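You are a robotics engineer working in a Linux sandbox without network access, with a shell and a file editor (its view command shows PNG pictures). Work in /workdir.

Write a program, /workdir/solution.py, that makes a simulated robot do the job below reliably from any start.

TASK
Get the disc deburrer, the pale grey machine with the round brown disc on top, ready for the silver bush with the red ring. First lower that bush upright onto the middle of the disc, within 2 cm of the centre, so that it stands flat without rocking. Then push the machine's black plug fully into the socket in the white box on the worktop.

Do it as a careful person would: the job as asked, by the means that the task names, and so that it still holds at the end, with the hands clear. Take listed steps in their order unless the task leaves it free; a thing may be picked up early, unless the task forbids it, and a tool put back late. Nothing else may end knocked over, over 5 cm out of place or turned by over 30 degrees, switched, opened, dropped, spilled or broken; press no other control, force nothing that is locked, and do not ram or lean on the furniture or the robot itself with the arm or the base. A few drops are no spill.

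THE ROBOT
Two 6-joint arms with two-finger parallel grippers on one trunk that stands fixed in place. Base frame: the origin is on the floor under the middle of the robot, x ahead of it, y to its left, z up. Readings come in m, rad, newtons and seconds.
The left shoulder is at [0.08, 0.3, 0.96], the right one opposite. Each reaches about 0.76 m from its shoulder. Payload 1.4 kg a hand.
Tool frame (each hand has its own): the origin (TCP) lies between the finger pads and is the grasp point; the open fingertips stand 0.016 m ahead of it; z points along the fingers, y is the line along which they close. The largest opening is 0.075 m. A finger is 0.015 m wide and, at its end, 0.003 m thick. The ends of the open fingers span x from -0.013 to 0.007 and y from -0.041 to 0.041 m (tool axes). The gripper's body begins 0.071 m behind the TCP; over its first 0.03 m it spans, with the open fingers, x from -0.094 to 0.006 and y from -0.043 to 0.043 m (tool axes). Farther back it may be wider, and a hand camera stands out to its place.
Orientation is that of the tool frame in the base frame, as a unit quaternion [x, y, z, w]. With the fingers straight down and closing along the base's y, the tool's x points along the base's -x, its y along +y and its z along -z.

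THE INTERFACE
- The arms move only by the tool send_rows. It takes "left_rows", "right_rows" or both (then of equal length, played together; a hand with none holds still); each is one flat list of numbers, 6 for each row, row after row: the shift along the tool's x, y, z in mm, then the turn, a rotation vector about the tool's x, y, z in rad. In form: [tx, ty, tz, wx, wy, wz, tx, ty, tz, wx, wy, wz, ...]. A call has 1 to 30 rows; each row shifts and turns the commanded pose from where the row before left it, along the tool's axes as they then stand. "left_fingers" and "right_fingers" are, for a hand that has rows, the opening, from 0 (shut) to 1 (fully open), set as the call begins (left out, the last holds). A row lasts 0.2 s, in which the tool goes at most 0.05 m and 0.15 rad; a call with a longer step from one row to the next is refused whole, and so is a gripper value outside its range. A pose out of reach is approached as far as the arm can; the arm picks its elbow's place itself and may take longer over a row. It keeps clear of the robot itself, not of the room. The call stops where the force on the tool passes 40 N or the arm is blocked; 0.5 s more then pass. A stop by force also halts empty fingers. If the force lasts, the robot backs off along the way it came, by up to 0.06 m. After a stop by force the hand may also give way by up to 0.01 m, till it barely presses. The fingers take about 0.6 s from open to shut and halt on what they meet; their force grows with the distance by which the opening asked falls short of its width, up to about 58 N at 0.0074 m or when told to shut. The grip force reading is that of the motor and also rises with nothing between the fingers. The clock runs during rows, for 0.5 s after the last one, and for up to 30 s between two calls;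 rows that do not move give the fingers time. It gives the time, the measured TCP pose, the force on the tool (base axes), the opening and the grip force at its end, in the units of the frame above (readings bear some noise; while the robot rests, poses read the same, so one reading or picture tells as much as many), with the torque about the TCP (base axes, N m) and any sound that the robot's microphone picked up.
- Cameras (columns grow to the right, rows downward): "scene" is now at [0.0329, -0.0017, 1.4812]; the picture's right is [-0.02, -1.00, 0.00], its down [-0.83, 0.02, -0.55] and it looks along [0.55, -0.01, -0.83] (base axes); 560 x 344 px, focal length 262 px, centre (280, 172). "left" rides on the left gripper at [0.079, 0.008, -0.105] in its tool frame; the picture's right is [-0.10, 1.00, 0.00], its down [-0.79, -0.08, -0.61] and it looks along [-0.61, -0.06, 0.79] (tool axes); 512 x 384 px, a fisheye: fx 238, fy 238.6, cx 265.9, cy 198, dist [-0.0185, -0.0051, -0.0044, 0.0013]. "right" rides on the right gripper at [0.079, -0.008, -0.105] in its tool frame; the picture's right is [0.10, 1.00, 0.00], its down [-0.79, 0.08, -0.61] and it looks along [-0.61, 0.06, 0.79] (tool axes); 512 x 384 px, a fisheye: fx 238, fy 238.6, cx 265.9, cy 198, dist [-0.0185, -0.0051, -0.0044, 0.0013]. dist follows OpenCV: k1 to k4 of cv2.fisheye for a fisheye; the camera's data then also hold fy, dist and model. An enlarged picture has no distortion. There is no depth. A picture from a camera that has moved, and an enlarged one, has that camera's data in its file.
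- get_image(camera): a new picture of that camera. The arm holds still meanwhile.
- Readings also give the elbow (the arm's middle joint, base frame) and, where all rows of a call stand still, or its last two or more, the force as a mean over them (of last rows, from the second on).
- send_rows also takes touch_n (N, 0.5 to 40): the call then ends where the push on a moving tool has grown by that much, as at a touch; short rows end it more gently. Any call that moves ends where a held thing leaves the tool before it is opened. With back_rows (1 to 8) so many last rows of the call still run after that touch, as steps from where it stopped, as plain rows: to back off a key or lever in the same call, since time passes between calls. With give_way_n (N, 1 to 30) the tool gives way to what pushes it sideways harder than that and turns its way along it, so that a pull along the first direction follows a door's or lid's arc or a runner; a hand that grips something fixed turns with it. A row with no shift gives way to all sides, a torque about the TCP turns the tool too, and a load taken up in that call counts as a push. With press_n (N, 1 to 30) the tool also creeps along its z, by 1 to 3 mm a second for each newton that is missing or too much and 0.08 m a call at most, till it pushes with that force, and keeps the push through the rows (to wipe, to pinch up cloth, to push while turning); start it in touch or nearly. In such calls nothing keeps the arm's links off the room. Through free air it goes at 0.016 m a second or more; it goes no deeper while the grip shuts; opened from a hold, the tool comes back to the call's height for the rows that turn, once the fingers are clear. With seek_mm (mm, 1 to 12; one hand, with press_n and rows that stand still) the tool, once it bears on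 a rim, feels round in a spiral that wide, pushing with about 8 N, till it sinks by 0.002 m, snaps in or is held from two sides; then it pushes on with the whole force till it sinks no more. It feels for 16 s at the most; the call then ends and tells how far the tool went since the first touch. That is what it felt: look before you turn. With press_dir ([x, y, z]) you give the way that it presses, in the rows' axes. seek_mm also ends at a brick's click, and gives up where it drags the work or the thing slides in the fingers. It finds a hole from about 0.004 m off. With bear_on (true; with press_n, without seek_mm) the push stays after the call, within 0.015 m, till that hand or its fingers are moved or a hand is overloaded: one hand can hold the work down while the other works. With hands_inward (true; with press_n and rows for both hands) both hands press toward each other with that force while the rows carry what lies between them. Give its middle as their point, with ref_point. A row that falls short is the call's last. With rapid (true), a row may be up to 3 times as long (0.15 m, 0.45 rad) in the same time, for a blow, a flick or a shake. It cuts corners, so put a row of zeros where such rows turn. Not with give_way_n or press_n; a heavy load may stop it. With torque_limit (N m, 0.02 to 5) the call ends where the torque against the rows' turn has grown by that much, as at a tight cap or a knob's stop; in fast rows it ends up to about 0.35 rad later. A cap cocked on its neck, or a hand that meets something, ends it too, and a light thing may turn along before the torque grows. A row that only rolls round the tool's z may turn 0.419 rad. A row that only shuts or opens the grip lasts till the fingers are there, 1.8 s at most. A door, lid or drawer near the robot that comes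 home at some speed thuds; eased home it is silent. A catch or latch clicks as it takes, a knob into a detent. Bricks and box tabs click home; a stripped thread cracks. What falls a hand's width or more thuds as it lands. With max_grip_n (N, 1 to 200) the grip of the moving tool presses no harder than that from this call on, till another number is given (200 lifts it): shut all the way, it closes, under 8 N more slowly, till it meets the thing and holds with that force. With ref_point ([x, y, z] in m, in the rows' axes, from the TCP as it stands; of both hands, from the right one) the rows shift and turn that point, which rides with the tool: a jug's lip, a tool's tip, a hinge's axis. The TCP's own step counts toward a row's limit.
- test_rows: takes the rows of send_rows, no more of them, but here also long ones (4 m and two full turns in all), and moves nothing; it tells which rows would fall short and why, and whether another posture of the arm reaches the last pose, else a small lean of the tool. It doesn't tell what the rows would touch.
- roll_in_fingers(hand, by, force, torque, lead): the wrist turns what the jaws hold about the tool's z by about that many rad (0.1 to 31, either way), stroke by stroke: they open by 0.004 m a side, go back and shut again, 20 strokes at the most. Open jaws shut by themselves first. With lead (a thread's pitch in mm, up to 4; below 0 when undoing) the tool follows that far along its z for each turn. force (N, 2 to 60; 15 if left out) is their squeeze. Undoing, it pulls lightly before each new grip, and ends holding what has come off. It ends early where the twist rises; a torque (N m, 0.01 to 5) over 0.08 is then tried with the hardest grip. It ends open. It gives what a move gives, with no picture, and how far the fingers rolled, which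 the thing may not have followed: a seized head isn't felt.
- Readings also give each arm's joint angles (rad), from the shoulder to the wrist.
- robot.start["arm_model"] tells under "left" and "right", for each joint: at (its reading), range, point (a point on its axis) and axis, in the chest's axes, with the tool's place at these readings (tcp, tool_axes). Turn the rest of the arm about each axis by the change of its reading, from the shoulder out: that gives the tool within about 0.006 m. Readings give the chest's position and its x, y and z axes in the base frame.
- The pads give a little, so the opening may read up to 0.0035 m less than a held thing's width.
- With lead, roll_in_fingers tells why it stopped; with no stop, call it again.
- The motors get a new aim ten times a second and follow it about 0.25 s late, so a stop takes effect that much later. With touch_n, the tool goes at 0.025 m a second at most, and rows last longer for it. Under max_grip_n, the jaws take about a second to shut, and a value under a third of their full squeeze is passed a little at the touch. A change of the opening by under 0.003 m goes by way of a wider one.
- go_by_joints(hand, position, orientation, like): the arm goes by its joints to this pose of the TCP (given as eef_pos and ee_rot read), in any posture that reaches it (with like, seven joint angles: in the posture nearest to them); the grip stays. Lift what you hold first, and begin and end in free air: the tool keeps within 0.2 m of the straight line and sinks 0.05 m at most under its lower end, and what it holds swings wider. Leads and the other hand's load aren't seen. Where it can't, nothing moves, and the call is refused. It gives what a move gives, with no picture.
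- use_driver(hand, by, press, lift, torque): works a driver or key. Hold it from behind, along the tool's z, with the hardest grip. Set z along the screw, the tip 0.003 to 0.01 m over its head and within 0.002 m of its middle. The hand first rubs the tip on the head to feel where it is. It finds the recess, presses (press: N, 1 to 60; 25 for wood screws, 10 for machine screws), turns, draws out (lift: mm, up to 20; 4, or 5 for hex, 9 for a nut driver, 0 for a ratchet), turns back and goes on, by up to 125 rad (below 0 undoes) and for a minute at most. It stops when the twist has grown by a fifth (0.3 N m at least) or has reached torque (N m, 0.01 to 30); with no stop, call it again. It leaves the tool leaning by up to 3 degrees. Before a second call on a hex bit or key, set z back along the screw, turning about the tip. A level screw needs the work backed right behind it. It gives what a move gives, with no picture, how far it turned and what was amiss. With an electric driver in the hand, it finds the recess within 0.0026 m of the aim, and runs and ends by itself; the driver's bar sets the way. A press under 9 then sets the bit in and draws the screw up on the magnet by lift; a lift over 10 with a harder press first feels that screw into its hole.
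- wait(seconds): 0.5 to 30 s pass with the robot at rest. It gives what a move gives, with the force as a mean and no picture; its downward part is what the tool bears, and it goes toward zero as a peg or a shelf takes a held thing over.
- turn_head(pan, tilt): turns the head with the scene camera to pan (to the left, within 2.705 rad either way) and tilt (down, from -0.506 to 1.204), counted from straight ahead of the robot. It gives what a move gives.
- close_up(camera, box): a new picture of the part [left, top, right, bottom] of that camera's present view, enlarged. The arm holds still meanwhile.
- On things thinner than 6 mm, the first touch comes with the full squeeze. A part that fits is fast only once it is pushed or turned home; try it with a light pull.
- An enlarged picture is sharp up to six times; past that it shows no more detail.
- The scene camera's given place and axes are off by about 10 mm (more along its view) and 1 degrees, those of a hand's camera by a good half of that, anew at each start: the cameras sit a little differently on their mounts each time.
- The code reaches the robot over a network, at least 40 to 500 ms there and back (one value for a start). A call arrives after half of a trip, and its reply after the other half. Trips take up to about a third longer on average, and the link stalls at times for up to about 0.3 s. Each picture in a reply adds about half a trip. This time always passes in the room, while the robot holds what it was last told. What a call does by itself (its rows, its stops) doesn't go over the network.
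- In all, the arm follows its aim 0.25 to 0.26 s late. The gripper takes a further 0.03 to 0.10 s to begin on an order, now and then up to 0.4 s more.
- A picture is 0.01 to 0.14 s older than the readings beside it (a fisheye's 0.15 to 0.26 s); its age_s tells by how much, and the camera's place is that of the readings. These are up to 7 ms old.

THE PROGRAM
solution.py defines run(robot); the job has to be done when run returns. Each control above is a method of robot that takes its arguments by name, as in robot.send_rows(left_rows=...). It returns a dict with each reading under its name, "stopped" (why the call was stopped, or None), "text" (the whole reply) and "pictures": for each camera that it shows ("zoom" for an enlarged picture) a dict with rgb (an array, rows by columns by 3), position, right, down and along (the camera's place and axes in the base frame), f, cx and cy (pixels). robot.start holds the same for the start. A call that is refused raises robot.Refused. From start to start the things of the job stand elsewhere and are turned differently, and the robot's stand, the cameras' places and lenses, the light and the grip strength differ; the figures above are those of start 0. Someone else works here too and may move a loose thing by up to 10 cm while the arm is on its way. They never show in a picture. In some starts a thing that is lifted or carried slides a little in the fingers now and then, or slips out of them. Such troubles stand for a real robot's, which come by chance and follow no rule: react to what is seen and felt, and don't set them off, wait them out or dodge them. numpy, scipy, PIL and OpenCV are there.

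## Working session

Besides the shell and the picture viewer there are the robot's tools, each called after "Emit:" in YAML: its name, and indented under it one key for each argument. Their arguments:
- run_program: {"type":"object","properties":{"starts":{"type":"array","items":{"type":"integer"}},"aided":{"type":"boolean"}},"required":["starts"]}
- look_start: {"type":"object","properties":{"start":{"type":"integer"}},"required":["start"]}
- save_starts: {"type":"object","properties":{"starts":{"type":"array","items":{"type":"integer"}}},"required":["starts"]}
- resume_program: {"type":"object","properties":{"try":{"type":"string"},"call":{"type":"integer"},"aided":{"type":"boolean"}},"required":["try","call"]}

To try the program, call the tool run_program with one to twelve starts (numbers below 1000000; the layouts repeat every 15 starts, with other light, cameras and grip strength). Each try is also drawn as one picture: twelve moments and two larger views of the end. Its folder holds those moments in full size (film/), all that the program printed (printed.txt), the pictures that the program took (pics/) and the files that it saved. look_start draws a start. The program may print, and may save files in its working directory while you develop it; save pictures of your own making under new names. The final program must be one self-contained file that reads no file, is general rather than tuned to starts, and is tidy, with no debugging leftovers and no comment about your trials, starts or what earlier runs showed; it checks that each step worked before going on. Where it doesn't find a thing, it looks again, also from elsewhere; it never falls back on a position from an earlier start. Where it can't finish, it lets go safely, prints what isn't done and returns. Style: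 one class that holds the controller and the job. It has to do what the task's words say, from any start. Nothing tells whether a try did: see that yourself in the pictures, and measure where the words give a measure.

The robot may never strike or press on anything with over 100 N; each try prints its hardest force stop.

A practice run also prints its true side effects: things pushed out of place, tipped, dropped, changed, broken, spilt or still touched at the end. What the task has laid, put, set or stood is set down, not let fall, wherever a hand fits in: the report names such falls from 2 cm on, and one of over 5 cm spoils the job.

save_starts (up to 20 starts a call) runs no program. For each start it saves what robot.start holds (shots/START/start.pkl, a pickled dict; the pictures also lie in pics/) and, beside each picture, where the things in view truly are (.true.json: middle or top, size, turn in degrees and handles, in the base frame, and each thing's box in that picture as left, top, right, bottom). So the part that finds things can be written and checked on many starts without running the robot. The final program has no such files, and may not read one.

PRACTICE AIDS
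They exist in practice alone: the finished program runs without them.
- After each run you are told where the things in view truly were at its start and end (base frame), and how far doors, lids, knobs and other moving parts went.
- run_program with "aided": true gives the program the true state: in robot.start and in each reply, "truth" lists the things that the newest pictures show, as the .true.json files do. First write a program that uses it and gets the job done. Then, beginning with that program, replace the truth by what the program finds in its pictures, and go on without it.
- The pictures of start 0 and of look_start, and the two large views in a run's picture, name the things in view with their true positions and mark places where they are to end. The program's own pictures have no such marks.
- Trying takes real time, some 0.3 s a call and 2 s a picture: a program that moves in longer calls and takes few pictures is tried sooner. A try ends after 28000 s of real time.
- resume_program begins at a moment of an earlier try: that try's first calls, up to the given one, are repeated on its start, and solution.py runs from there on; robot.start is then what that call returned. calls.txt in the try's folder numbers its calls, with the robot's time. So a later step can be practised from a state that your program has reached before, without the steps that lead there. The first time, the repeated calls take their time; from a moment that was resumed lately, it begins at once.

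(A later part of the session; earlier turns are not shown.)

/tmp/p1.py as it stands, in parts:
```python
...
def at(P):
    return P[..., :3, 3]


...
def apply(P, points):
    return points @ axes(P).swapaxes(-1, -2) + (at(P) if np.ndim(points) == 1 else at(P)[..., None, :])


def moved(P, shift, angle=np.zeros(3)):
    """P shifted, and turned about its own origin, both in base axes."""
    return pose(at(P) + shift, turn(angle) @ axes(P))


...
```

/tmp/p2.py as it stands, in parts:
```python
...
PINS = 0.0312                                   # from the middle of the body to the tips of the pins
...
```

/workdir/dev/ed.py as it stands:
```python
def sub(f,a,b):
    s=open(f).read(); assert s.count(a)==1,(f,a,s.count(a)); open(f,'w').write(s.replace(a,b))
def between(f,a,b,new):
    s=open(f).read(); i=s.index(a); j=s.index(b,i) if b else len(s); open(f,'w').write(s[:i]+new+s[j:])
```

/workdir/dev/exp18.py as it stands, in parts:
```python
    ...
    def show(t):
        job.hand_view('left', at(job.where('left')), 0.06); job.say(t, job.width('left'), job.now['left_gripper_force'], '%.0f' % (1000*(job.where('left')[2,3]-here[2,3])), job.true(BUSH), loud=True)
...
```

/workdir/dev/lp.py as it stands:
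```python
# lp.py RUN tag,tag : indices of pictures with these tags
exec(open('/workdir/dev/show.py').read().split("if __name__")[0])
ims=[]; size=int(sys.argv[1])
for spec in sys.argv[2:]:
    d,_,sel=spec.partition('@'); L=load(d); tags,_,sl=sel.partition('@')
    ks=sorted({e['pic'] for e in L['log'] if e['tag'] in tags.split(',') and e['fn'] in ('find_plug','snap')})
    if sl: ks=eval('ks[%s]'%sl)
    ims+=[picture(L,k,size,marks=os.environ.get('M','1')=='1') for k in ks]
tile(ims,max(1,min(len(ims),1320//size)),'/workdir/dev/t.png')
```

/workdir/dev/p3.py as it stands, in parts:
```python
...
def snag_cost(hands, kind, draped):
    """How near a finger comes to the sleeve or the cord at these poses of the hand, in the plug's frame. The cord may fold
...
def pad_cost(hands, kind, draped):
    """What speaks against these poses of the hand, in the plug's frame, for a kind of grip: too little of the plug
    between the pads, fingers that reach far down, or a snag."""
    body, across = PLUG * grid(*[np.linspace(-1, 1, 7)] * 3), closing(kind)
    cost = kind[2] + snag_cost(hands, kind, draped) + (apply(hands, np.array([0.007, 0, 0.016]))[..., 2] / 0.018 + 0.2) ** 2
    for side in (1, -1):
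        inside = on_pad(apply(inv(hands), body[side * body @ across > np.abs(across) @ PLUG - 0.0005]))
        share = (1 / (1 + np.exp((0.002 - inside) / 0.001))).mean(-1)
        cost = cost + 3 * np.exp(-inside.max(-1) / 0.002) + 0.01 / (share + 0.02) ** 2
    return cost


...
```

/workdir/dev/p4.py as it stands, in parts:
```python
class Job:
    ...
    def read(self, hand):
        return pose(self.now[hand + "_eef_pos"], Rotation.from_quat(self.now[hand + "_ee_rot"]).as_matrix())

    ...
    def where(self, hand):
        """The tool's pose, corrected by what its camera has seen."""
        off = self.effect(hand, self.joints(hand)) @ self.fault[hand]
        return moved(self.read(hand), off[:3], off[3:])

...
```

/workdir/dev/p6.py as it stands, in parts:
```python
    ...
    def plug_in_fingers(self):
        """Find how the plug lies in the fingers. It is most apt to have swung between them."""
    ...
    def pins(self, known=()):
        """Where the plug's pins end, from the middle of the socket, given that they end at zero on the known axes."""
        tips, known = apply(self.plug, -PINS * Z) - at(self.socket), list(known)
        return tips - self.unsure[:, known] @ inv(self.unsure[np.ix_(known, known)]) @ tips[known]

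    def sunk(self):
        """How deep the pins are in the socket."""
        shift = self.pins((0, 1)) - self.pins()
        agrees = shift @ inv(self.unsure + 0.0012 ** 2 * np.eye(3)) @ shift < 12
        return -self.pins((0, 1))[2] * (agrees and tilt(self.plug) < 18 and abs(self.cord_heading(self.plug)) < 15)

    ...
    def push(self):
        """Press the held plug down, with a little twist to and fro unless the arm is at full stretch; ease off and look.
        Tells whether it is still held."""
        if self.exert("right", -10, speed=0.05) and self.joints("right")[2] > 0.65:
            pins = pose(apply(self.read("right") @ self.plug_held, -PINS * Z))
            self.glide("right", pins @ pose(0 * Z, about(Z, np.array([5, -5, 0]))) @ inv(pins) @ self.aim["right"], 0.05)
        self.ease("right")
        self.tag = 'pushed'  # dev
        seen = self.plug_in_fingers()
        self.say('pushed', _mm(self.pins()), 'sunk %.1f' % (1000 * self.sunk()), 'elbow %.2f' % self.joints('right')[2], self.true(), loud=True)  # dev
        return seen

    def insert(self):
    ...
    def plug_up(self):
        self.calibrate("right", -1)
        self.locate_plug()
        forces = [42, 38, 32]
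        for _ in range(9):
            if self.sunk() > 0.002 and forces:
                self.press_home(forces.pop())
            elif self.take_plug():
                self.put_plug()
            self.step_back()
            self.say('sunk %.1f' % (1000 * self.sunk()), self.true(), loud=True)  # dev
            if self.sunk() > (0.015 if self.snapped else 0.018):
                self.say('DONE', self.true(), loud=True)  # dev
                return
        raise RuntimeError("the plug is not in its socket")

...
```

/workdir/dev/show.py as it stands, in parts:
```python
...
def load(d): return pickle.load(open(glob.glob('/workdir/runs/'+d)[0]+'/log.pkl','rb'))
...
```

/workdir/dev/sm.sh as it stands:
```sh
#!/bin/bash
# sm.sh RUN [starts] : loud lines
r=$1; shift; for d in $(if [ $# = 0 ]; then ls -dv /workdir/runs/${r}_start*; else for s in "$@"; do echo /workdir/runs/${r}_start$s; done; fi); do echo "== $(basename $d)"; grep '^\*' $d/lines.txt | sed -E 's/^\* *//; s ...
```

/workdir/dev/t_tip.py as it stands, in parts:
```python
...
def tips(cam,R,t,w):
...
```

Emit:
run_program:
  starts: [116,131,146,161,176,191]
  aided: true

```text
start 116: the program ran to its end; ended at 499 s after 257 calls; force stops 0; side effects: none; picture: runs/078_start116/film.png
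truly, at the start (base frame, m): red-ringed short bush middle [0.511, 0.219, 0.899], turned 3.0 degrees; abrasive disc middle [0.597, 0.0, 0.961], turned to 0.0 degrees (shut 0.0, open 360.0); disc deburrer plug middle [0.666, -0.121, 0.891], turned -148.0 degrees; socket middle [0.557, -0.147, 0.898], turned 90.0 degrees; reject bin middle [0.64, 0.26, 0.915], turned 90.0 degrees; suction head middle [0.595, -0.53, 0.89], turned 90.0 degrees; disc deburrer cord middle [0.642, -0.119, 0.892]; vent button middle [0.595, -0.53, 0.922], slid to -0.0 (shut 0.0, open 0.003); machined bush middle [0.8, -0.142, 0.902], turned 90.0 degrees; finished part carrier middle [0.8, -0.11, 0.876], turned 90.0 degrees
truly, at the end (base frame, m): red-ringed short bush middle [0.511, 0.219, 0.899], turned 3.0 degrees; abrasive disc middle [0.597, 0.0, 0.961], turned to 0.0 degrees (shut 0.0, open 360.0); disc deburrer plug middle [0.557, -0.147, 0.912], turned 90.0 degrees; socket middle [0.557, -0.147, 0.898], turned 90.0 degrees; disc deburrer cord middle [0.612, -0.119, 0.91]; reject bin middle [0.64, 0.26, 0.915], turned 90.0 degrees; machined bush middle [0.8, -0.142, 0.902], turned 90.0 degrees; finished part carrier middle [0.8, -0.11, 0.876], turned 90.0 degrees; machined bush middle [0.868, -0.142, 0.902], turned 90.0 degrees; machined bush middle [0.868, -0.077, 0.902], turned 90.0 degrees; square cover plate middle [0.876, -0.31, 0.871], turned 86.0 degrees; parts scale middle [0.87, 0.09, 0.879], turned 90.0 degrees; square cover plate middle [0.878, -0.415, 0.871], turned 91.0 degrees
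truly, parts that move: abrasive disc turns from 0 (shut) to 360 (open) degrees: 0 at the start, 0 to 0 on the way, 0 at the end; vent button slides from 0 (shut) to 3 (open) mm: -0 at the start, -0 to -0 on the way, -0 at the end; parts scale tare button slides from 0 (shut) to 2 (open) mm: -0 at the start, -0 to -0 on the way, -0 at the end; deburrer power button slides from 0 (shut) to 3 (open) mm: -0 at the start, -0 to -0 on the way, -0 at the end

start 131: the program ran to its end; ended at 751 s after 230 calls; force stops 0; side effects: none; picture: runs/078_start131/film.png
truly, at the start (base frame, m): red-ringed short bush middle [0.511, 0.219, 0.899], turned 3.0 degrees; abrasive disc middle [0.597, 0.0, 0.961], turned to 0.0 degrees (shut 0.0, open 360.0); disc deburrer plug middle [0.666, -0.121, 0.891], turned -148.0 degrees; socket middle [0.557, -0.147, 0.898], turned 90.0 degrees; reject bin middle [0.64, 0.26, 0.915], turned 90.0 degrees; disc deburrer cord middle [0.642, -0.119, 0.892]; suction head middle [0.595, -0.53, 0.89], turned 90.0 degrees; vent button middle [0.595, -0.53, 0.922], slid to -0.0 (shut 0.0, open 0.003); machined bush middle [0.8, -0.142, 0.902], turned 90.0 degrees; finished part carrier middle [0.8, -0.11, 0.876], turned 90.0 degrees
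truly, at the end (base frame, m): red-ringed short bush middle [0.511, 0.219, 0.899], turned 3.0 degrees; abrasive disc middle [0.597, 0.0, 0.961], turned to 0.0 degrees (shut 0.0, open 360.0); disc deburrer plug middle [0.643, -0.132, 0.886], turned -132.0 degrees; socket middle [0.557, -0.147, 0.898], turned 90.0 degrees; disc deburrer cord middle [0.632, -0.128, 0.902]; reject bin middle [0.64, 0.26, 0.915], turned 90.0 degrees; machined bush middle [0.8, -0.142, 0.902], turned 90.0 degrees; suction head middle [0.595, -0.53, 0.89], turned 90.0 degrees; finished part carrier middle [0.8, -0.11, 0.876], turned 90.0 degrees; square cover plate middle [0.876, -0.31, 0.871], turned 86.0 degrees; machined bush middle [0.868, -0.142, 0.902], turned 90.0 degrees; square cover plate middle [0.878, -0.415, 0.871], turned 91.0 degrees; machined bush middle [0.868, -0.077, 0.902], turned 90.0 degrees
truly, parts that move: abrasive disc turns from 0 (shut) to 360 (open) degrees: 0 at the start, 0 to 0 on the way, 0 at the end; vent button slides from 0 (shut) to 3 (open) mm: -0 at the start, -0 to -0 on the way, -0 at the end; parts scale tare button slides from 0 (shut) to 2 (open) mm: -0 at the start, -0 to -0 on the way, -0 at the end
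dev time cap

start 146: the program ran to its end; ended at 496 s after 204 calls; force stops 0; side effects: none; picture: runs/078_start146/film.png
truly, at the start (base frame, m): red-ringed short bush middle [0.511, 0.219, 0.899], turned 3.0 degrees; abrasive disc middle [0.597, 0.0, 0.961], turned to 0.0 degrees (shut 0.0, open 360.0); disc deburrer plug middle [0.666, -0.121, 0.891], turned -148.0 degrees; socket middle [0.557, -0.147, 0.898], turned 90.0 degrees; reject bin middle [0.64, 0.26, 0.915], turned 90.0 degrees; suction head middle [0.595, -0.53, 0.89], turned 90.0 degrees; disc deburrer cord middle [0.642, -0.119, 0.892]; vent button middle [0.595, -0.53, 0.922], slid to -0.0 (shut 0.0, open 0.003); machined bush middle [0.8, -0.142, 0.902], turned 90.0 degrees; finished part carrier middle [0.8, -0.11, 0.876], turned 90.0 degrees
truly, at the end (base frame, m): red-ringed short bush middle [0.511, 0.219, 0.899], turned 3.0 degrees; abrasive disc middle [0.597, 0.0, 0.961], turned to 0.0 degrees (shut 0.0, open 360.0); disc deburrer plug middle [0.557, -0.147, 0.912], turned 90.0 degrees; socket middle [0.557, -0.147, 0.898], turned 90.0 degrees; disc deburrer cord middle [0.612, -0.121, 0.909]; reject bin middle [0.64, 0.26, 0.915], turned 90.0 degrees; machined bush middle [0.8, -0.142, 0.902], turned 90.0 degrees; finished part carrier middle [0.8, -0.11, 0.876], turned 90.0 degrees; machined bush middle [0.868, -0.142, 0.902], turned 90.0 degrees; machined bush middle [0.868, -0.077, 0.902], turned 90.0 degrees; square cover plate middle [0.876, -0.31, 0.871], turned 86.0 degrees; parts scale middle [0.87, 0.09, 0.879], turned 90.0 degrees; square cover plate middle [0.878, -0.415, 0.871], turned 91.0 degrees
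truly, parts that move: abrasive disc turns from 0 (shut) to 360 (open) degrees: 0 at the start, 0 to 0 on the way, 0 at the end; vent button slides from 0 (shut) to 3 (open) mm: -0 at the start, -0 to -0 on the way, -0 at the end; parts scale tare button slides from 0 (shut) to 2 (open) mm: -0 at the start, -0 to -0 on the way, -0 at the end

start 161: the program ran to its end; ended at 699 s after 308 calls; force stops 0; side effects: none; picture: runs/078_start161/film.png
truly, at the start (base frame, m): red-ringed short bush middle [0.511, 0.219, 0.899], turned 3.0 degrees; abrasive disc middle [0.597, 0.0, 0.961], turned to 0.0 degrees (shut 0.0, open 360.0); disc deburrer plug middle [0.666, -0.121, 0.891], turned -148.0 degrees; socket middle [0.557, -0.147, 0.898], turned 90.0 degrees; reject bin middle [0.64, 0.26, 0.915], turned 90.0 degrees; disc deburrer cord middle [0.642, -0.119, 0.892]; suction head middle [0.595, -0.53, 0.89], turned 90.0 degrees; vent button middle [0.595, -0.53, 0.922], slid to -0.0 (shut 0.0, open 0.003); machined bush middle [0.8, -0.142, 0.902], turned 90.0 degrees; finished part carrier middle [0.8, -0.11, 0.876], turned 90.0 degrees
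truly, at the end (base frame, m): red-ringed short bush middle [0.511, 0.219, 0.899], turned 3.0 degrees; abrasive disc middle [0.597, 0.0, 0.961], turned to 0.0 degrees (shut 0.0, open 360.0); disc deburrer plug middle [0.557, -0.147, 0.912], turned 90.0 degrees; socket middle [0.557, -0.147, 0.898], turned 90.0 degrees; disc deburrer cord middle [0.612, -0.121, 0.907]; reject bin middle [0.64, 0.26, 0.915], turned 90.0 degrees; machined bush middle [0.8, -0.142, 0.902], turned 90.0 degrees; finished part carrier middle [0.8, -0.11, 0.876], turned 90.0 degrees; machined bush middle [0.868, -0.142, 0.902], turned 90.0 degrees; machined bush middle [0.868, -0.077, 0.902], turned 90.0 degrees; square cover plate middle [0.876, -0.31, 0.871], turned 86.0 degrees; parts scale middle [0.87, 0.09, 0.879], turned 90.0 degrees; square cover plate middle [0.878, -0.415, 0.871], turned 91.0 degrees
truly, parts that move: abrasive disc turns from 0 (shut) to 360 (open) degrees: 0 at the start, 0 to 0 on the way, 0 at the end; vent button slides from 0 (shut) to 3 (open) mm: -0 at the start, -0 to -0 on the way, -0 at the end; parts scale tare button slides from 0 (shut) to 2 (open) mm: -0 at the start, -0 to -0 on the way, -0 at the end

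start 176: the program ran to its end; ended at 417 s after 213 calls; force stops 0; side effects: none; picture: runs/078_start176/film.png
truly, at the start (base frame, m): red-ringed short bush middle [0.511, 0.219, 0.899], turned 3.0 degrees; abrasive disc middle [0.597, 0.0, 0.961], turned to 0.0 degrees (shut 0.0, open 360.0); disc deburrer plug middle [0.666, -0.121, 0.891], turned -148.0 degrees; socket middle [0.557, -0.147, 0.898], turned 90.0 degrees; reject bin middle [0.64, 0.26, 0.915], turned 90.0 degrees; suction head middle [0.595, -0.53, 0.89], turned 90.0 degrees; disc deburrer cord middle [0.642, -0.119, 0.892]; vent button middle [0.595, -0.53, 0.922], slid to -0.0 (shut 0.0, open 0.003); machined bush middle [0.8, -0.142, 0.902], turned 90.0 degrees; finished part carrier middle [0.8, -0.11, 0.876], turned 90.0 degrees
truly, at the end (base frame, m): red-ringed short bush middle [0.511, 0.219, 0.899], turned 3.0 degrees; abrasive disc middle [0.597, 0.0, 0.961], turned to 0.0 degrees (shut 0.0, open 360.0); disc deburrer plug middle [0.557, -0.147, 0.912], turned 90.0 degrees; socket middle [0.557, -0.147, 0.898], turned 90.0 degrees; disc deburrer cord middle [0.611, -0.119, 0.91]; reject bin middle [0.64, 0.26, 0.915], turned 90.0 degrees; machined bush middle [0.8, -0.142, 0.902], turned 90.0 degrees; finished part carrier middle [0.8, -0.11, 0.876], turned 90.0 degrees; machined bush middle [0.868, -0.142, 0.902], turned 90.0 degrees; machined bush middle [0.868, -0.077, 0.902], turned 90.0 degrees; square cover plate middle [0.876, -0.31, 0.871], turned 86.0 degrees; parts scale middle [0.87, 0.09, 0.879], turned 90.0 degrees; square cover plate middle [0.878, -0.415, 0.871], turned 91.0 degrees
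truly, parts that move: abrasive disc turns from 0 (shut) to 360 (open) degrees: 0 at the start, 0 to 0 on the way, 0 at the end; vent button slides from 0 (shut) to 3 (open) mm: -0 at the start, -0 to -0 on the way, -0 at the end; parts scale tare button slides from 0 (shut) to 2 (open) mm: -0 at the start, -0 to -0 on the way, -0 at the end; deburrer power button slides from 0 (shut) to 3 (open) mm: -0 at the start, -0 to -0 on the way, -0 at the end

start 191: the program ran to its end; ended at 701 s after 298 calls; force stops 0; side effects: none; picture: runs/078_start191/film.png
truly, at the start (base frame, m): red-ringed short bush middle [0.511, 0.219, 0.899], turned 3.0 degrees; abrasive disc middle [0.597, 0.0, 0.961], turned to 0.0 degrees (shut 0.0, open 360.0); disc deburrer plug middle [0.666, -0.121, 0.891], turned -148.0 degrees; socket middle [0.557, -0.147, 0.898], turned 90.0 degrees; reject bin middle [0.64, 0.26, 0.915], turned 90.0 degrees; disc deburrer cord middle [0.642, -0.119, 0.892]; suction head middle [0.595, -0.53, 0.89], turned 90.0 degrees; vent button middle [0.595, -0.53, 0.922], slid to -0.0 (shut 0.0, open 0.003); machined bush middle [0.8, -0.142, 0.902], turned 90.0 degrees; finished part carrier middle [0.8, -0.11, 0.876], turned 90.0 degrees
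truly, at the end (base frame, m): red-ringed short bush middle [0.511, 0.219, 0.899], turned 3.0 degrees; abrasive disc middle [0.597, 0.0, 0.961], turned to 0.0 degrees (shut 0.0, open 360.0); disc deburrer plug middle [0.556, -0.147, 0.925], turned 90.0 degrees; socket middle [0.557, -0.147, 0.898], turned 90.0 degrees; disc deburrer cord middle [0.61, -0.117, 0.913]; reject bin middle [0.64, 0.26, 0.915], turned 90.0 degrees; machined bush middle [0.8, -0.142, 0.902], turned 90.0 degrees; finished part carrier middle [0.8, -0.11, 0.876], turned 90.0 degrees; machined bush middle [0.868, -0.142, 0.902], turned 90.0 degrees; machined bush middle [0.868, -0.077, 0.902], turned 90.0 degrees; square cover plate middle [0.876, -0.31, 0.871], turned 86.0 degrees; vent button middle [0.595, -0.53, 0.922], slid to -0.0 (shut 0.0, open 0.003); suction head middle [0.595, -0.53, 0.89], turned 90.0 degrees; parts scale middle [0.87, 0.09, 0.879], turned 90.0 degrees; square cover plate middle [0.878, -0.415, 0.871], turned 91.0 degrees
truly, parts that move: abrasive disc turns from 0 (shut) to 360 (open) degrees: 0 at the start, 0 to 0 on the way, 0 at the end; vent button slides from 0 (shut) to 3 (open) mm: -0 at the start, -0 to -0 on the way, -0 at the end; parts scale tare button slides from 0 (shut) to 2 (open) mm: -0 at the start, -0 to -0 on the way, -0 at the end
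dev time cap
```

```bash
cd /workdir/dev; W=110 bash sm.sh 078 | grep -v "^[0-9]* \(tip\|pressed\|aimed\|slid\|sunk\|right False the arm was blocked \['heard: snap\)" | sed -E 's/ open [0-9]+ slant [0-9.]+//; s/\] \[.*$/]/'
```

```text
== 078_start116
0 variant B
16 plan e 122 kind (-53, 0) lean 50 yaw -0 roll 10 az 69 cost 7.31 [5 3.7 12.4]
22 plan e 122 kind (-53, 0) lean 50 yaw -0 roll 10 az 69 cost 7.26 [5 3.7 12.4]
34 at [0.5 -0.1 1 ] T [109 26 -18] yaw -148 tilt 0
37 width 51.8 for 52.8 T [118 27 -17] yaw -141 tilt 8
42 seating 11.88 resting 2.12
56 stand T [94 -53 -17] yaw 172 tilt 9
57 open T [101 -63 -31] yaw 174 tilt 40
65 plan e 109 kind (0, 0) lean 15 yaw -6 roll 5 az 93 cost 1.87 [-0 7.5 12.3]
72 plan e 108 kind (0, 0) lean 15 yaw -0 roll 5 az 96 cost 1.64 [-0 5.1 10.9]
84 at [-0.3 -0.1 1.8] T [101 -32 -18] yaw -169 tilt 44
87 width 36 for 35.4 T [103 -32 -18] yaw -169 tilt 45
92 seating 0.05 resting 0.52
121 pushed [0.7 0.9 2.2] sunk -2.6 elbow 0.60 T [4 0 22] yaw 88 tilt 4
132 pushed [1.9 0.9 1.7] sunk -3.2 elbow 0.60 T [4 0 22] yaw 89 tilt 4
144 pushed [1.9 1.1 1.6] sunk -3.1 elbow 0.57 T [4 0 22] yaw 89 tilt 4
156 pushed [2 0.9 1.6] sunk -3.1 elbow 0.59 T [4 0 22] yaw 89 tilt 4
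176 pushed [0.9 0.8 1.3] sunk -1.9 elbow 0.68 T [3 0 22] yaw 89 tilt 5
187 pushed [1 0.8 1.7] sunk -2.4 elbow 0.53 T [3 0 22] yaw 89 tilt 4
198 pushed [1.1 0.5 0.7] sunk -1.6 elbow 0.47 T [4 0 22] yaw 89 tilt 3
207 pushed [2.7 0.9 0.2] sunk -2.3 elbow 0.66 T [4 1 22] yaw 89 tilt 5
231 pushed [-2.6 -0.4 -10.7] sunk 12.8 elbow 0.56 T [-1 0 11] yaw 90 tilt 2
232 open T [0 0 11] yaw 90 tilt 1
251 open T [0 0 3] yaw 90 tilt 0
257 DONE T [0 0 3] yaw 90 tilt 0
== 078_start131
16 plan e 122 kind (270, 0) lean 45 yaw 6 roll -0 az 38 cost 5.73 [24.9 -0 4.8]
23 plan e 121 kind (270, 0) lean 45 yaw 6 roll -0 az 37 cost 5.82 [24.9 -0 4.8]
36 at [-0 1 1.6] T [109 26 -18] yaw -148 tilt 0
39 width 39.5 for 39.4 T [111 26 -17] yaw -148 tilt 2
44 seating 33.41 resting 0.81
54 stand T [86 -22 -19] yaw -177 tilt 29
55 open T [85 11 -23] yaw -136 tilt 45
70 plan e 133 kind (270, 0) lean 55 yaw -0 roll 0 az 43 cost 9.72 [23.9 -0 10.5]
78 plan e 131 kind (270, 0) lean 50 yaw -0 roll 10 az 41 cost 9.42 [23.8 -0 9.6]
92 short [4.5 -0.5 14.6] T [86 18 -23] yaw -133 tilt 45
95 open T [84 22 -21] yaw -133 tilt 36
110 plan e 136 kind (270, 0) lean 55 yaw -0 roll 5 az 46 cost 10.38 [23.9 -0 10.5]
118 plan e 135 kind (270, 0) lean 55 yaw -0 roll 0 az 45 cost 10.03 [23.9 -0 10.5]
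129 short [7.9 -6.7 16.4] T [80 19 -23] yaw -136 tilt 45
132 open T [78 20 -22] yaw -139 tilt 42
147 plan e 131 kind (270, 0) lean 55 yaw -0 roll -0 az 41 cost 10.71 [23.9 -0 10.5]
154 plan e 131 kind (270, 0) lean 55 yaw 0 roll -0 az 40 cost 10.61 [24.4 -0 13.3]
167 at [-0.3 -1.1 1.4] T [74 21 -23] yaw -147 tilt 44
170 width 0 for 39.4 T [74 23 -23] yaw -146 tilt 48
171 open T [74 22 -22] yaw -146 tilt 40
180 plan e -62 kind (90, 0) lean 50 yaw -6 roll 5 az 18 cost 3.32 [-22.7 0 10 ]
186 plan e -54 kind (48, 0) lean 65 yaw -0 roll 0 az -17 cost 3.74 [-6.2 5.6 13.3]
193 plan e 134 kind (270, 0) lean 55 yaw -0 roll -0 az 43 cost 11.31 [23.9 -0 10.5]
199 plan e 132 kind (270, 0) lean 55 yaw 0 roll 0 az 42 cost 11.18 [23.9 -0 10.5]
211 short [-0.5 2.4 7.2] T [75 21 -22] yaw -148 tilt 42
214 open T [77 19 -19] yaw -146 tilt 31
230 plan e -42 kind (48, 0) lean 65 yaw 0 roll -0 az -4 cost 4.00 [-5.6 5 15.1]
230 GAVE UP dev time cap
== 078_start146
16 plan e 122 kind (270, 0) lean 45 yaw 6 roll 0 az 38 cost 5.73 [24.9 -0 4.8]
22 plan e 122 kind (270, 0) lean 45 yaw 6 roll 0 az 38 cost 5.65 [24.9 -0 4.8]
36 at [-2.1 -0 -5.1] T [109 26 -18] yaw -148 tilt 0
39 width 39.4 for 39.4 T [108 26 -17] yaw -148 tilt 1
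44 seating 42.87 resting 3.50
54 stand T [70 -15 19] yaw 178 tilt 36
55 open T [87 -2 -15] yaw -156 tilt 66
70 plan e 126 kind (221, 0) lean 45 yaw -0 roll -0 az -38 cost 9.50 [3.8 -4.4 15.7]
77 plan e 125 kind (221, 0) lean 45 yaw -0 roll 0 az -38 cost 9.12 [3.8 -4.4 15.7]
90 at [0.2 -0.3 -0.7] T [88 -2 -15] yaw -155 tilt 66
93 width 51.8 for 52.6 T [87 -1 -15] yaw -155 tilt 67
98 seating 137.18 resting 0.22
113 stand T [67 -69 -43] yaw 171 tilt 26
114 open T [71 -64 -35] yaw 167 tilt 30
123 plan e 81 kind (0, 0) lean 20 yaw -0 roll -0 az 76 cost 0.90 [-0 15.3 7.9]
129 plan e 81 kind (0, 0) lean 20 yaw -0 roll 0 az 76 cost 0.81 [-0 15.3 7.9]
142 at [-1 0.4 0.1] T [71 -63 -31] yaw 166 tilt 36
145 width 35.5 for 35.4 T [70 -63 -31] yaw 164 tilt 35
150 seating 0.05 resting 2.71
180 pushed [-2 0.9 -5.3] sunk 6.8 elbow 0.92 T [-1 0 16] yaw 90 tilt 2
181 open T [-1 0 16] yaw 90 tilt 3
198 open T [0 0 3] yaw 90 tilt 0
204 DONE T [0 0 3] yaw 90 tilt 0
== 078_start161
16 plan e 121 kind (270, 0) lean 45 yaw 6 roll 0 az 38 cost 5.76 [24.9 -0 4.8]
23 plan e 121 kind (270, 0) lean 45 yaw 6 roll 0 az 37 cost 5.81 [24.9 -0 4.8]
38 at [1.3 -0.1 0.8] T [109 26 -18] yaw -148 tilt 0
41 width 39.2 for 39.4 T [111 27 -17] yaw -145 tilt 2
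46 seating 30.48 resting 1.29
56 stand T [77 -19 -11] yaw -171 tilt 29
57 open T [87 6 -23] yaw -133 tilt 45
65 plan e 137 kind (270, 0) lean 50 yaw 0 roll 15 az 47 cost 9.96 [25 -0 8.1]
72 plan e 137 kind (270, 0) lean 50 yaw 0 roll 15 az 47 cost 9.88 [25 -0 8.1]
82 at [0.3 0.4 1.1] T [88 7 -23] yaw -130 tilt 45
85 width 44 for 39.4 T [86 8 -22] yaw -127 tilt 48
90 seating 65.25 resting 21.92
104 stand T [82 -3 -17] yaw -135 tilt 45
105 open T [87 4 -23] yaw -127 tilt 45
120 plan e 142 kind (270, 0) lean 55 yaw -0 roll 15 az 53 cost 14.71 [25.1 -0 8.9]
126 plan e 143 kind (270, 0) lean 55 yaw 0 roll 15 az 53 cost 14.88 [25.1 -0 8.9]
137 at [-0.8 -0.2 -0.2] T [87 4 -23] yaw -127 tilt 45
140 width 44 for 39.4 T [86 5 -21] yaw -126 tilt 47
141 right False the held thing left the tool; the commanded pose is n []
147 open T [86 5 -22] yaw -132 tilt 44
162 plan e 140 kind (228, 0) lean 55 yaw 0 roll -5 az -5 cost 14.40 [5.9 -5.3 16.4]
169 plan e 139 kind (228, 0) lean 55 yaw 0 roll -5 az -6 cost 14.11 [5.9 -5.3 16.4]
184 at [0.4 -0.2 -1.7] T [86 5 -22] yaw -130 tilt 45
187 width 52.5 for 53 T [85 3 -23] yaw -136 tilt 45
192 seating 117.70 resting 0.64
206 stand T [72 -69 -43] yaw -179 tilt 25
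207 open T [73 -62 -34] yaw 174 tilt 25
215 plan e 87 kind (0, 0) lean 20 yaw -0 roll 0 az 86 cost 0.84 [-0 12.1 8.9]
221 plan e 89 kind (0, 0) lean 20 yaw 0 roll -0 az 87 cost 0.75 [-0 12.1 8.9]
237 at [0 0.2 -1.7] T [72 -61 -33] yaw 176 tilt 26
240 width 35.5 for 35.4 T [72 -61 -34] yaw 176 tilt 23
245 seating 0.12 resting 0.67
282 pushed [-2.1 -0.1 -6.3] sunk 7.8 elbow 1.04 T [0 0 15] yaw 90 tilt 1
283 open T [-1 0 15] yaw 90 tilt 3
302 open T [0 0 3] yaw 90 tilt 1
308 DONE T [0 0 3] yaw 90 tilt 1
== 078_start176
0 variant B
16 plan e 122 kind (-53, 0) lean 50 yaw -0 roll 10 az 67 cost 7.32 [5 3.7 12.4]
23 plan e 122 kind (-53, 0) lean 50 yaw -0 roll 10 az 68 cost 7.21 [5 3.7 12.4]
36 at [-0.5 0.4 1 ] T [109 26 -18] yaw -148 tilt 0
39 width 53.8 for 52.8 T [108 27 -18] yaw -148 tilt 1
44 seating 10.87 resting 2.00
59 stand T [95 -52 -16] yaw -178 tilt 21
60 open T [109 -50 -15] yaw 95 tilt 116
68 plan e 115 kind (0, 0) lean 15 yaw 0 roll 5 az 97 cost 2.05 [-0 5.1 10.9]
75 plan e 115 kind (0, 0) lean 15 yaw -0 roll 0 az 101 cost 1.79 [-0 5.1 10.9]
85 at [-0.1 -0.1 2.1] T [98 -28 -17] yaw -167 tilt 50
88 width 35.4 for 35.4 T [97 -28 -17] yaw -168 tilt 49
93 seating 0.09 resting 1.05
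125 pushed [0.3 0.7 0.8] sunk -0.9 elbow 0.66 T [2 1 22] yaw 88 tilt 5
138 pushed [1.8 0.9 0.1] sunk -1.4 elbow 0.67 T [3 1 21] yaw 89 tilt 5
151 pushed [2.4 0.7 0 ] sunk -1.8 elbow 0.73 T [3 1 21] yaw 89 tilt 6
163 pushed [-6.6 1.2 5.1] sunk -0 elbow 0.68 T [3 1 21] yaw 90 tilt 5
189 pushed [-2.9 -0.8 -6.5] sunk 8.7 elbow 0.59 T [-1 0 14] yaw 90 tilt 2
190 open T [1 0 15] yaw 90 tilt 3
207 open T [0 0 3] yaw 90 tilt 0
213 DONE T [0 0 3] yaw 90 tilt 0
== 078_start191
16 plan e 122 kind (270, 0) lean 45 yaw 6 roll -0 az 39 cost 5.71 [24.9 -0 4.8]
24 plan e 122 kind (270, 0) lean 45 yaw 6 roll 0 az 39 cost 5.65 [24.9 -0 4.8]
36 at [0.7 0.9 0.5] T [109 26 -18] yaw -148 tilt 0
39 width 39.7 for 39.4 T [111 27 -18] yaw -148 tilt 0
44 seating 31.13 resting 0.82
54 stand T [87 -24 -17] yaw -178 tilt 29
55 open T [99 4 -13] yaw -143 tilt 71
63 plan e 3 kind (0, 0) lean 60 yaw 0 roll 0 az -8 cost 3.20 [-0 3.8 10.6]
70 plan e 2 kind (0, 0) lean 60 yaw 0 roll -0 az -8 cost 2.71 [-0 3.8 10.6]
82 short [3.8 1.5 11.1] T [95 16 -21] yaw -127 tilt 53
85 open T [88 8 -22] yaw -140 tilt 49
93 plan e 125 kind (270, 0) lean 50 yaw -0 roll 5 az 36 cost 9.45 [24 -0 12.5]
100 plan e 124 kind (270, 0) lean 50 yaw -0 roll 5 az 34 cost 9.33 [24 -0 12.5]
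111 short [4.9 -7.7 17.5] T [84 13 -23] yaw -136 tilt 45
114 open T [81 17 -23] yaw -138 tilt 44
129 plan e 127 kind (270, 0) lean 50 yaw -0 roll 0 az 37 cost 10.25 [24 -0 12.5]
137 plan e 125 kind (270, 0) lean 50 yaw 0 roll -0 az 35 cost 10.27 [24 -0 12.5]
148 short [5.8 -4.3 14.1] T [86 20 -23] yaw -130 tilt 45
151 open T [85 22 -22] yaw -131 tilt 42
167 plan e -45 kind (48, 0) lean 60 yaw -0 roll -0 az -9 cost 4.61 [-5.8 5.2 13.5]
174 plan e 135 kind (270, 0) lean 55 yaw -0 roll -0 az 46 cost 10.83 [24.4 -0 13.3]
181 plan e 135 kind (270, 0) lean 55 yaw 0 roll 10 az 46 cost 10.89 [25.1 -0 8.9]
195 at [-1.1 0.5 2 ] T [84 19 -22] yaw -152 tilt 44
198 width 39.3 for 39.4 T [86 21 -21] yaw -147 tilt 44
203 seating 10.19 resting 0.45
218 stand T [69 -70 -42] yaw 171 tilt 26
219 open T [85 -69 -32] yaw 148 tilt 59
227 plan e 86 kind (0, 0) lean 15 yaw 6 roll -5 az 82 cost 1.64 [-0 15.2 10.2]
234 plan e 87 kind (0, 0) lean 15 yaw 6 roll -5 az 81 cost 1.68 [-0 13.3 10.7]
246 at [1.6 -0.1 2.7] T [83 -52 -21] yaw 158 tilt 61
249 width 35.9 for 35.4 T [86 -50 -20] yaw 167 tilt 57
254 seating 0.02 resting 1.06
290 pushed [-3.6 0.1 -4.4] sunk 7.3 elbow 0.55 T [-1 0 16] yaw 89 tilt 3
291 open T [-1 0 16] yaw 90 tilt 3
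298 GAVE UP dev time cap
```

```bash
cd /workdir/dev; cat > t_pins.py <<'E'
exec(open('/workdir/dev/show.py').read().split("if __name__")[0])
np.set_printoptions(precision=1,suppress=True)
E0,E1=[],[]
for d in sorted(glob.glob('/workdir/runs/07[5-8]_start*')):
    try: L=pickle.load(open(d+'/log.pkl','rb'))
    except Exception: continue
    s=L['state']; 
    if 'socket' not in s['T0']: continue
    ref=np.r_[s['T0']['socket']['centre'][:2],0.909]; out=[]
    for e in L['log']:
        if e['fn']=='find_plug' and e['tag']=='pushed' and e['view']==0 and e['out']['score']>0.42:
            T={t['name']:t for t in e['truth'] or []}.get('disc deburrer plug')
            if T is None: continue
            c=np.array(T['centre'])-ref
            if c[2]<0.0205: continue
            P=e['out']['joint']; U=e['out']['unsure']; tips=apply(P,-PINS*Z)-at(e['socket']); t2=tips-U[:,2]/U[2,2]*tips[2]
            true=c-0.0209*P[:3,2]
            E0.append(tips[:2]-true[:2]); E1.append(t2[:2]-true[:2]); out.append('%s|%s|%s'%(1000*tips,1000*t2[:2],1000*true[:2]))
    if out: print(d[14:],*out[:3])
E0,E1=np.array(E0)*1000,np.array(E1)*1000
print(len(E0),np.median(norm(E0,axis=1)),np.median(norm(E1,axis=1)),np.percentile(norm(E0,axis=1),85),np.percentile(norm(E1,axis=1),85))
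E
OMP_NUM_THREADS=1 python3 t_pins.py | sed -E 's/ +/ /g' | cut -c1-170
```

```text
076_start50 [-5.5 -1.6 1.5]|[-3.7 -1.9]|[-3.4 -1.6] [-8.6 -2.7 0.4]|[-8.1 -2.8]|[-6.5 -2.8] [-7.9 -3.1 0.5]|[-7.3 -3.3]|[-6.6 -2.9]
076_start59 [ 1.6 -1.2 1. ]|[ 2.6 -1.1]|[ 3.9 -1. ]
077_start101 [17.4 11. -0.4]|[17.4 11. ]|[18.3 10.6]
077_start71 [11.3 9.2 -0.4]|[11. 9.6]|[ 8.3 12.1] [ 9.6 6.1 -0.4]|[9.3 6.5]|[8.7 7.9] [10.5 5.3 -0.5]|[10. 5.9]|[10. 6.2]
077_start73 [ 7.2 -4.2 0.2]|[ 7.2 -4.2]|[ 7.3 -3.9]
077_start86 [10.8 15.6 1.8]|[11.5 14.5]|[17.5 1.6]
077_start95 [18.6 -2.4 3.2]|[18.1 -2.8]|[10.6 1.3] [-12.7 -0.5 -0.4]|[-13.1 -0.3]|[-11. -1.4]
078_start116 [0.7 0.9 2.2]|[2.9 0.6]|[ 4.1 -0. ] [1.9 0.9 1.7]|[3.6 0.7]|[4.1 0. ] [1.9 1.1 1.6]|[3.6 0.9]|[4.1 0. ]
078_start176 [0.3 0.7 0.8]|[1.1 0.6]|[2. 1.] [1.8 0.9 0.1]|[2. 0.9]|[3.1 1. ] [2.4 0.7 0. ]|[2.4 0.6]|[3.4 1.2]
42 2.0934627028245756 1.2382423664025395 3.5281773274620765 2.334995109047041
```

```bash
cd /workdir/dev; python3 - <<'E'
from ed import *
sub('p3.py',"""    cost = kind[2] + snag_cost(hands, kind, draped) + (""","""    cost = kind[2] + 2 * (draped != 0 and kind[0] % 180 == 90)      # a finger on the end would get into the cord's loop
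    cost = cost + snag_cost(hands, kind, draped) + (""")
sub('p6.py',"""        seen = self.plug_in_fingers()
""","""        seen = self.plug_in_fingers()
        if seen and self.sunk() < 0.0015:       # the pins stand on the plate, which tells how far off they are
            self.plug_held = inv(self.where("right")) @ moved(self.plug, self.pins([2]) - self.pins())
""")
sub('p6.py',"for _ in range(9):","for _ in range(14):")
E
cat > t_bin.py <<'E'
exec(open('/workdir/dev/show.py').read().split("if __name__")[0])
L=load('077_start101'); last=None
for e in L['log']:
    T={t['name']:t for t in e['truth'] or []}.get('reject bin')
    if T and (T['centre'],T.get('yaw'))!=last: last=(T['centre'],T.get('yaw')); print(e['t'],e['tag'],e['pic'],last)
print(L['state']['boxes']['bin'][0][:3,3]-at(L['state']['machine']),L['state']['boxes']['bin'][1])
E
python3 t_bin.py; sed -n '/plan turning/,/turned/p' /workdir/runs/077_start101/lines.txt | head -22 | cut -c1-150;  python3 show.py 330 '077_start101@8:20'
```

```text
1.3  0 ([0.64, 0.26, 0.915], 90.0)
70.3 rise 0.07 9 ([0.645, 0.261, 0.915], 91.0)
77.5 rise 0.03 10 ([0.646, 0.261, 0.915], 91.0)
101.8 first 11 ([0.679, 0.255, 0.915], 97.0)
131.3 rise 0.03 14 ([0.68, 0.255, 0.915], 97.0)
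151.8 swung 15 ([0.685, 0.259, 0.915], 97.0)
[ 0.05  0.26 -0.05] [0.1  0.06 0.04]
* 38  54.4 plan turning 2.16 [np.float64(40.310987681375295), np.int64(-36), np.int64(55), np.int64(0)]
  44  69.0 settle left 3.9 4 [-1.3  0.7 -3.6  0.2  0.6  0.2] lead [ 2.5 -1.   8.5 -0.5 -1.4 -0.1]
  46  70.3 bush 0.63 1.00
  46  70.3 bush shift [3.5 7.  3.1] tilt 89.7 TRUE [-72. 267.  18.] yaw -14.0 tilt 90
  48  73.2 settle left 3.3 2 [ 1.7 -0.9  2.7  0.1 -0.4  0.1] lead [ 2.1  1.4  8.2 -0.8 -1.  -0.2]
  50  76.2 settle left 0.9 1 [-0.2 -0.9 -0.1  0.1  0.1  0. ] lead [-1.   1.4 -3.2  0.1  0.7 -0. ]
  52  77.5 bush 0.67 1.00
  52  77.5 bush shift [1.  1.1 0.1] tilt 90.1 TRUE [-72. 267.  18.] yaw -14.0 tilt 90
  53  79.1 settle left 1.2 1 [-1.  -0.5 -0.4  0.2  0.1  0.1] lead [-0.   1.8 -2.7 -0.1  0.6 -0.1]
  55  81.6 settle left 1.5 2 [-0.5  0.5  1.3  0.2  0.4 -0.3] lead [-1.1  1.1 -4.7 -0.4  0.3  0.4]
  57  84.0 settle left 1.1 2 [ 0.6  0.1  0.9 -0.2 -0.   0.1] lead [-1.7  1.5 -4.7  0.   0.3  0.1]
* 58  85.7 turning 0.0469 TRUE [-72. 267.  17.] yaw -15.0 tilt 90
  60  91.8 settle left 2.8 1 [ 0.8 -0.1  2.7 -0.2 -0.4 -0.1] lead [-0.7 -4.1 -4.7 -0.   0.8 -1. ]
* 60  91.8 turned 0.0469 TRUE [-17. 142.  18.] yaw -60.0 tilt 90
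* 66 101.8 plan turning 2.25 [np.float64(-11.358640996720617), np.int64(-42), np.int64(45), np.int64(0)]
  69 117.6 settle left 3.8 0 [-1.   0.5  3.6  0.4 -0.6 -0.1] lead [ 1.3 -0.6 -3.6 -0.4  0.6  0.1]
  71 119.1 bush 0.62 1.00
  71 119.1 bush shift [1.9 8.9 6.1] tilt 89.7 TRUE [-18. 143.  18.] yaw -60.0 tilt 90
  72 121.9 settle left 2.4 1 [ 0.7 -1.5 -1.7 -0.4 -0.1  0.2] lead [ 0.4  1.  -1.9 -0.   0.7 -0.1]
  75 129.9 settle left 1.8 2 [ 0.3 -0.6  1.7 -0.2 -0.3 -0. ] lead [-0.2  2.  10.1  0.1 -0.9 -0.1]
  77 131.3 bush 0.57 1.00
  77 131.3 bush shift [1.6 0.  0.9] tilt 89.5 TRUE [-18. 143.  18.] yaw -60.0 tilt 90
```

View /workdir/dev/t.png

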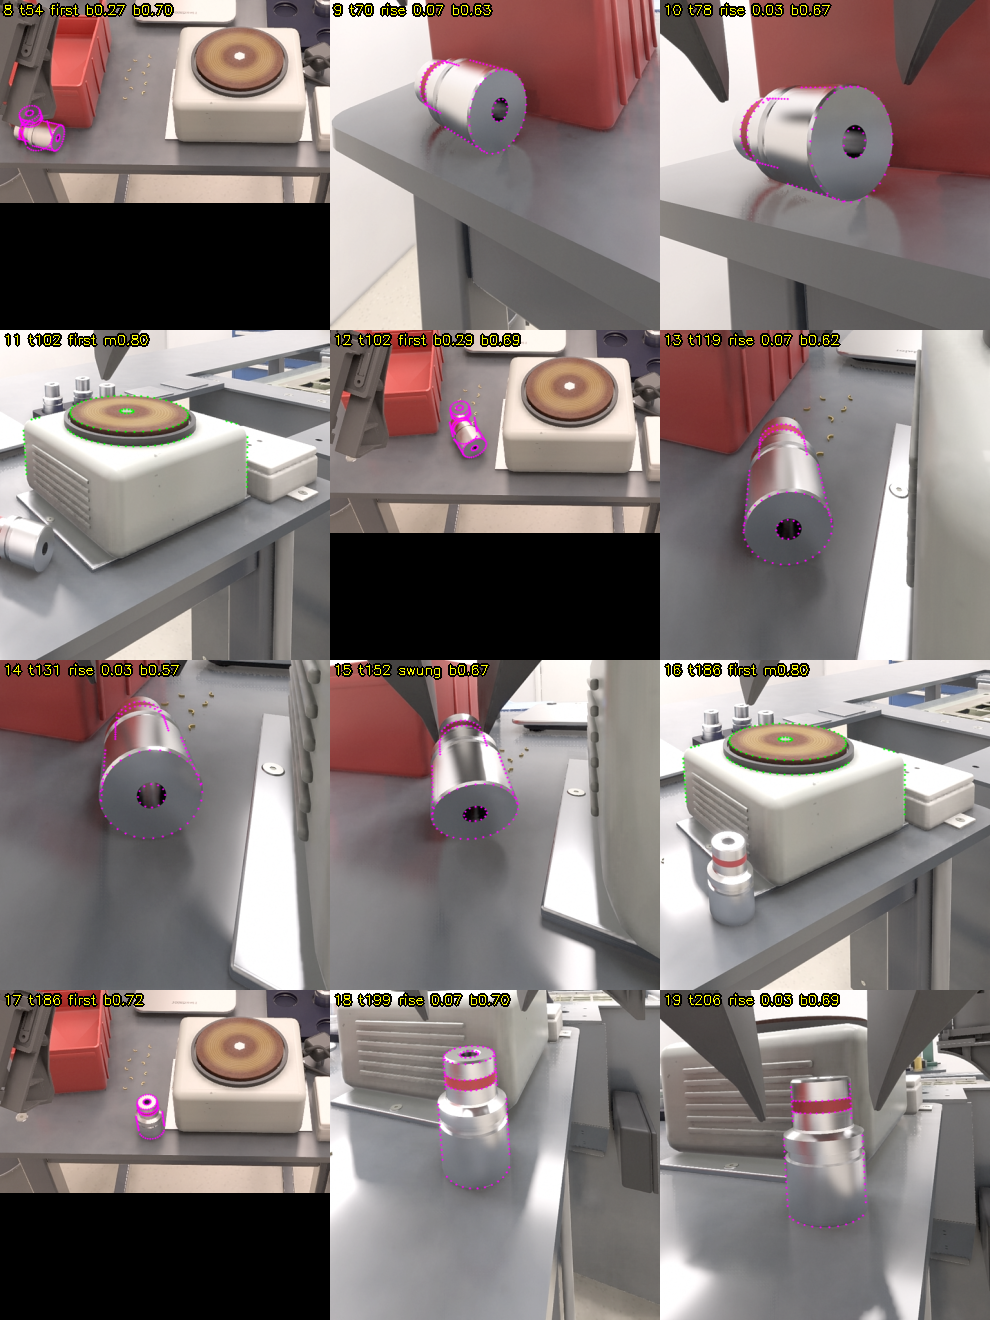

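```bash
cd /workdir/dev; sed -n '/plan e -86/,/width 0/p' /workdir/runs/077_start73/lines.txt | head -24 | cut -c1-160; python3 lp.py 440 '077_start73@low,at@:3' '077_start61@low,at@:3'
```

```text
* 67 105.4 plan e -86 kind (90, 0) lean 40 yaw 0 roll 0 az 4 open 58 slant 0.4 gap 14.1 pads 1.3 seat 2.9 cost 4.51 [-22.9   0.    6.8]
  70 146.2 settle right 2.0 1 [-0.6  0.   2.   0.  -0.  -0.1] lead [ 0.3  2.3 -6.5 -0.1  0.9 -0.2]
  72 147.6 bearings right True 0.85 1.00 [-1.5 -6.  -0.8 -0.   0.8  0.5]
  74 147.6 plug hover 0.69 0.91 w59 [105.9  -4.  -18.2] yaw 3 tilt 2 TRUE [106.  -4. -18.] yaw 3.0 tilt 1
* 74 147.6 plan e -87 kind (90, 0) lean 40 yaw 0 roll 0 az 3 open 58 slant 0.4 gap 14.6 pads 1.2 seat 2.7 cost 4.18 [-23.4   0.    4. ]
  78 170.9 settle right 2.0 3 [ 0.4  0.3  1.9  0.  -0.3 -0.2] lead [ 0.8  1.5 13.3  0.5 -1.3 -0.2]
  80 172.2 bearings right True 0.81 0.99 [-2.2 -0.4 -2.3 -0.   0.2  0. ]
  82 172.2 plug low 0.79 0.61 w53 [105.9  -4.2 -18.3] yaw 2 tilt 1 TRUE [106.  -4. -18.] yaw 3.0 tilt 1
  86 185.2 settle right 11.1 4 [ -0.9  -0.3 -11.   -0.1   1.3  -0.1] lead [ 1.2  0.6  9.4  0.1 -1.3  0.1]
  89 189.6 settle right 1.5 3 [-0.7 -0.6 -1.2 -0.1  0.2 -0.1] lead [ 0.5  0.4 -3.1 -0.1  0.4  0.2]
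* 89 189.6 at [-0.7 -0.6 -1.2] TRUE [106.  -4. -18.] yaw 3.0 tilt 1
* 92 193.6 width 0.0 for 39.4 TRUE [106.  -6. -18.] yaw 3.0 tilt 18
*109 247.7 plan e -86 kind (90, 0) lean 40 yaw -0 roll -0 az 3 open 58 slant 0.5 gap 11.2 pads 1.3 seat 2.5 cost 4.09 [-22.9   0.    6.8]
 112 268.7 settle right 2.7 2 [-0.2  0.6  2.6  0.2  0.2  0.1] lead [ 0.4  1.3 -7.7  0.   0.7  0.4]
 114 270.0 bearings right True 0.88 1.00 [-1.7  0.5 -0.6 -0.   0.2  0.1]
 116 270.0 plug low 0.75 0.80 w63 [105.2  -5.6 -19.1] yaw 4 tilt 17 TRUE [106.  -6. -18.] yaw 4.0 tilt 17
 118 277.6 settle right 2.7 2 [ 0.  -0.2 -2.7  0.2  0.1  0.3] lead [ 1.   2.5 -2.6 -0.4  0.2 -0.2]
 122 282.3 settle right 8.8 4 [-1.2 -0.1 -8.7 -0.1  0.8 -0.1] lead [ 1.6  0.9  6.1  0.2 -0.5 -0. ]
*122 282.3 short [-1.2 -0.1 -8.7] TRUE [106.  -6. -18.] yaw 4.0 tilt 17
*125 285.3 open TRUE [106.  -6. -18.] yaw 4.0 tilt 17
 129 294.9 bearings right True 0.81 1.00 [ 1.4  2.3 -0.8 -0.6 -0.2  0.1]
 131 294.9 plug head 0.74 1.00 w35 [104.7  -5.4 -18.7] yaw 2 tilt 16 TRUE [106.  -6. -18.] yaw 4.0 tilt 17
 133 294.9 plug head2 0.65 1.00 w52 [106.2  -6.2 -19.4] yaw 1 tilt 16 TRUE [106.  -6. -18.] yaw 4.0 tilt 17
*133 294.9 sunk -0.0 TRUE [106.  -6. -18.] yaw 4.0 tilt 17
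```

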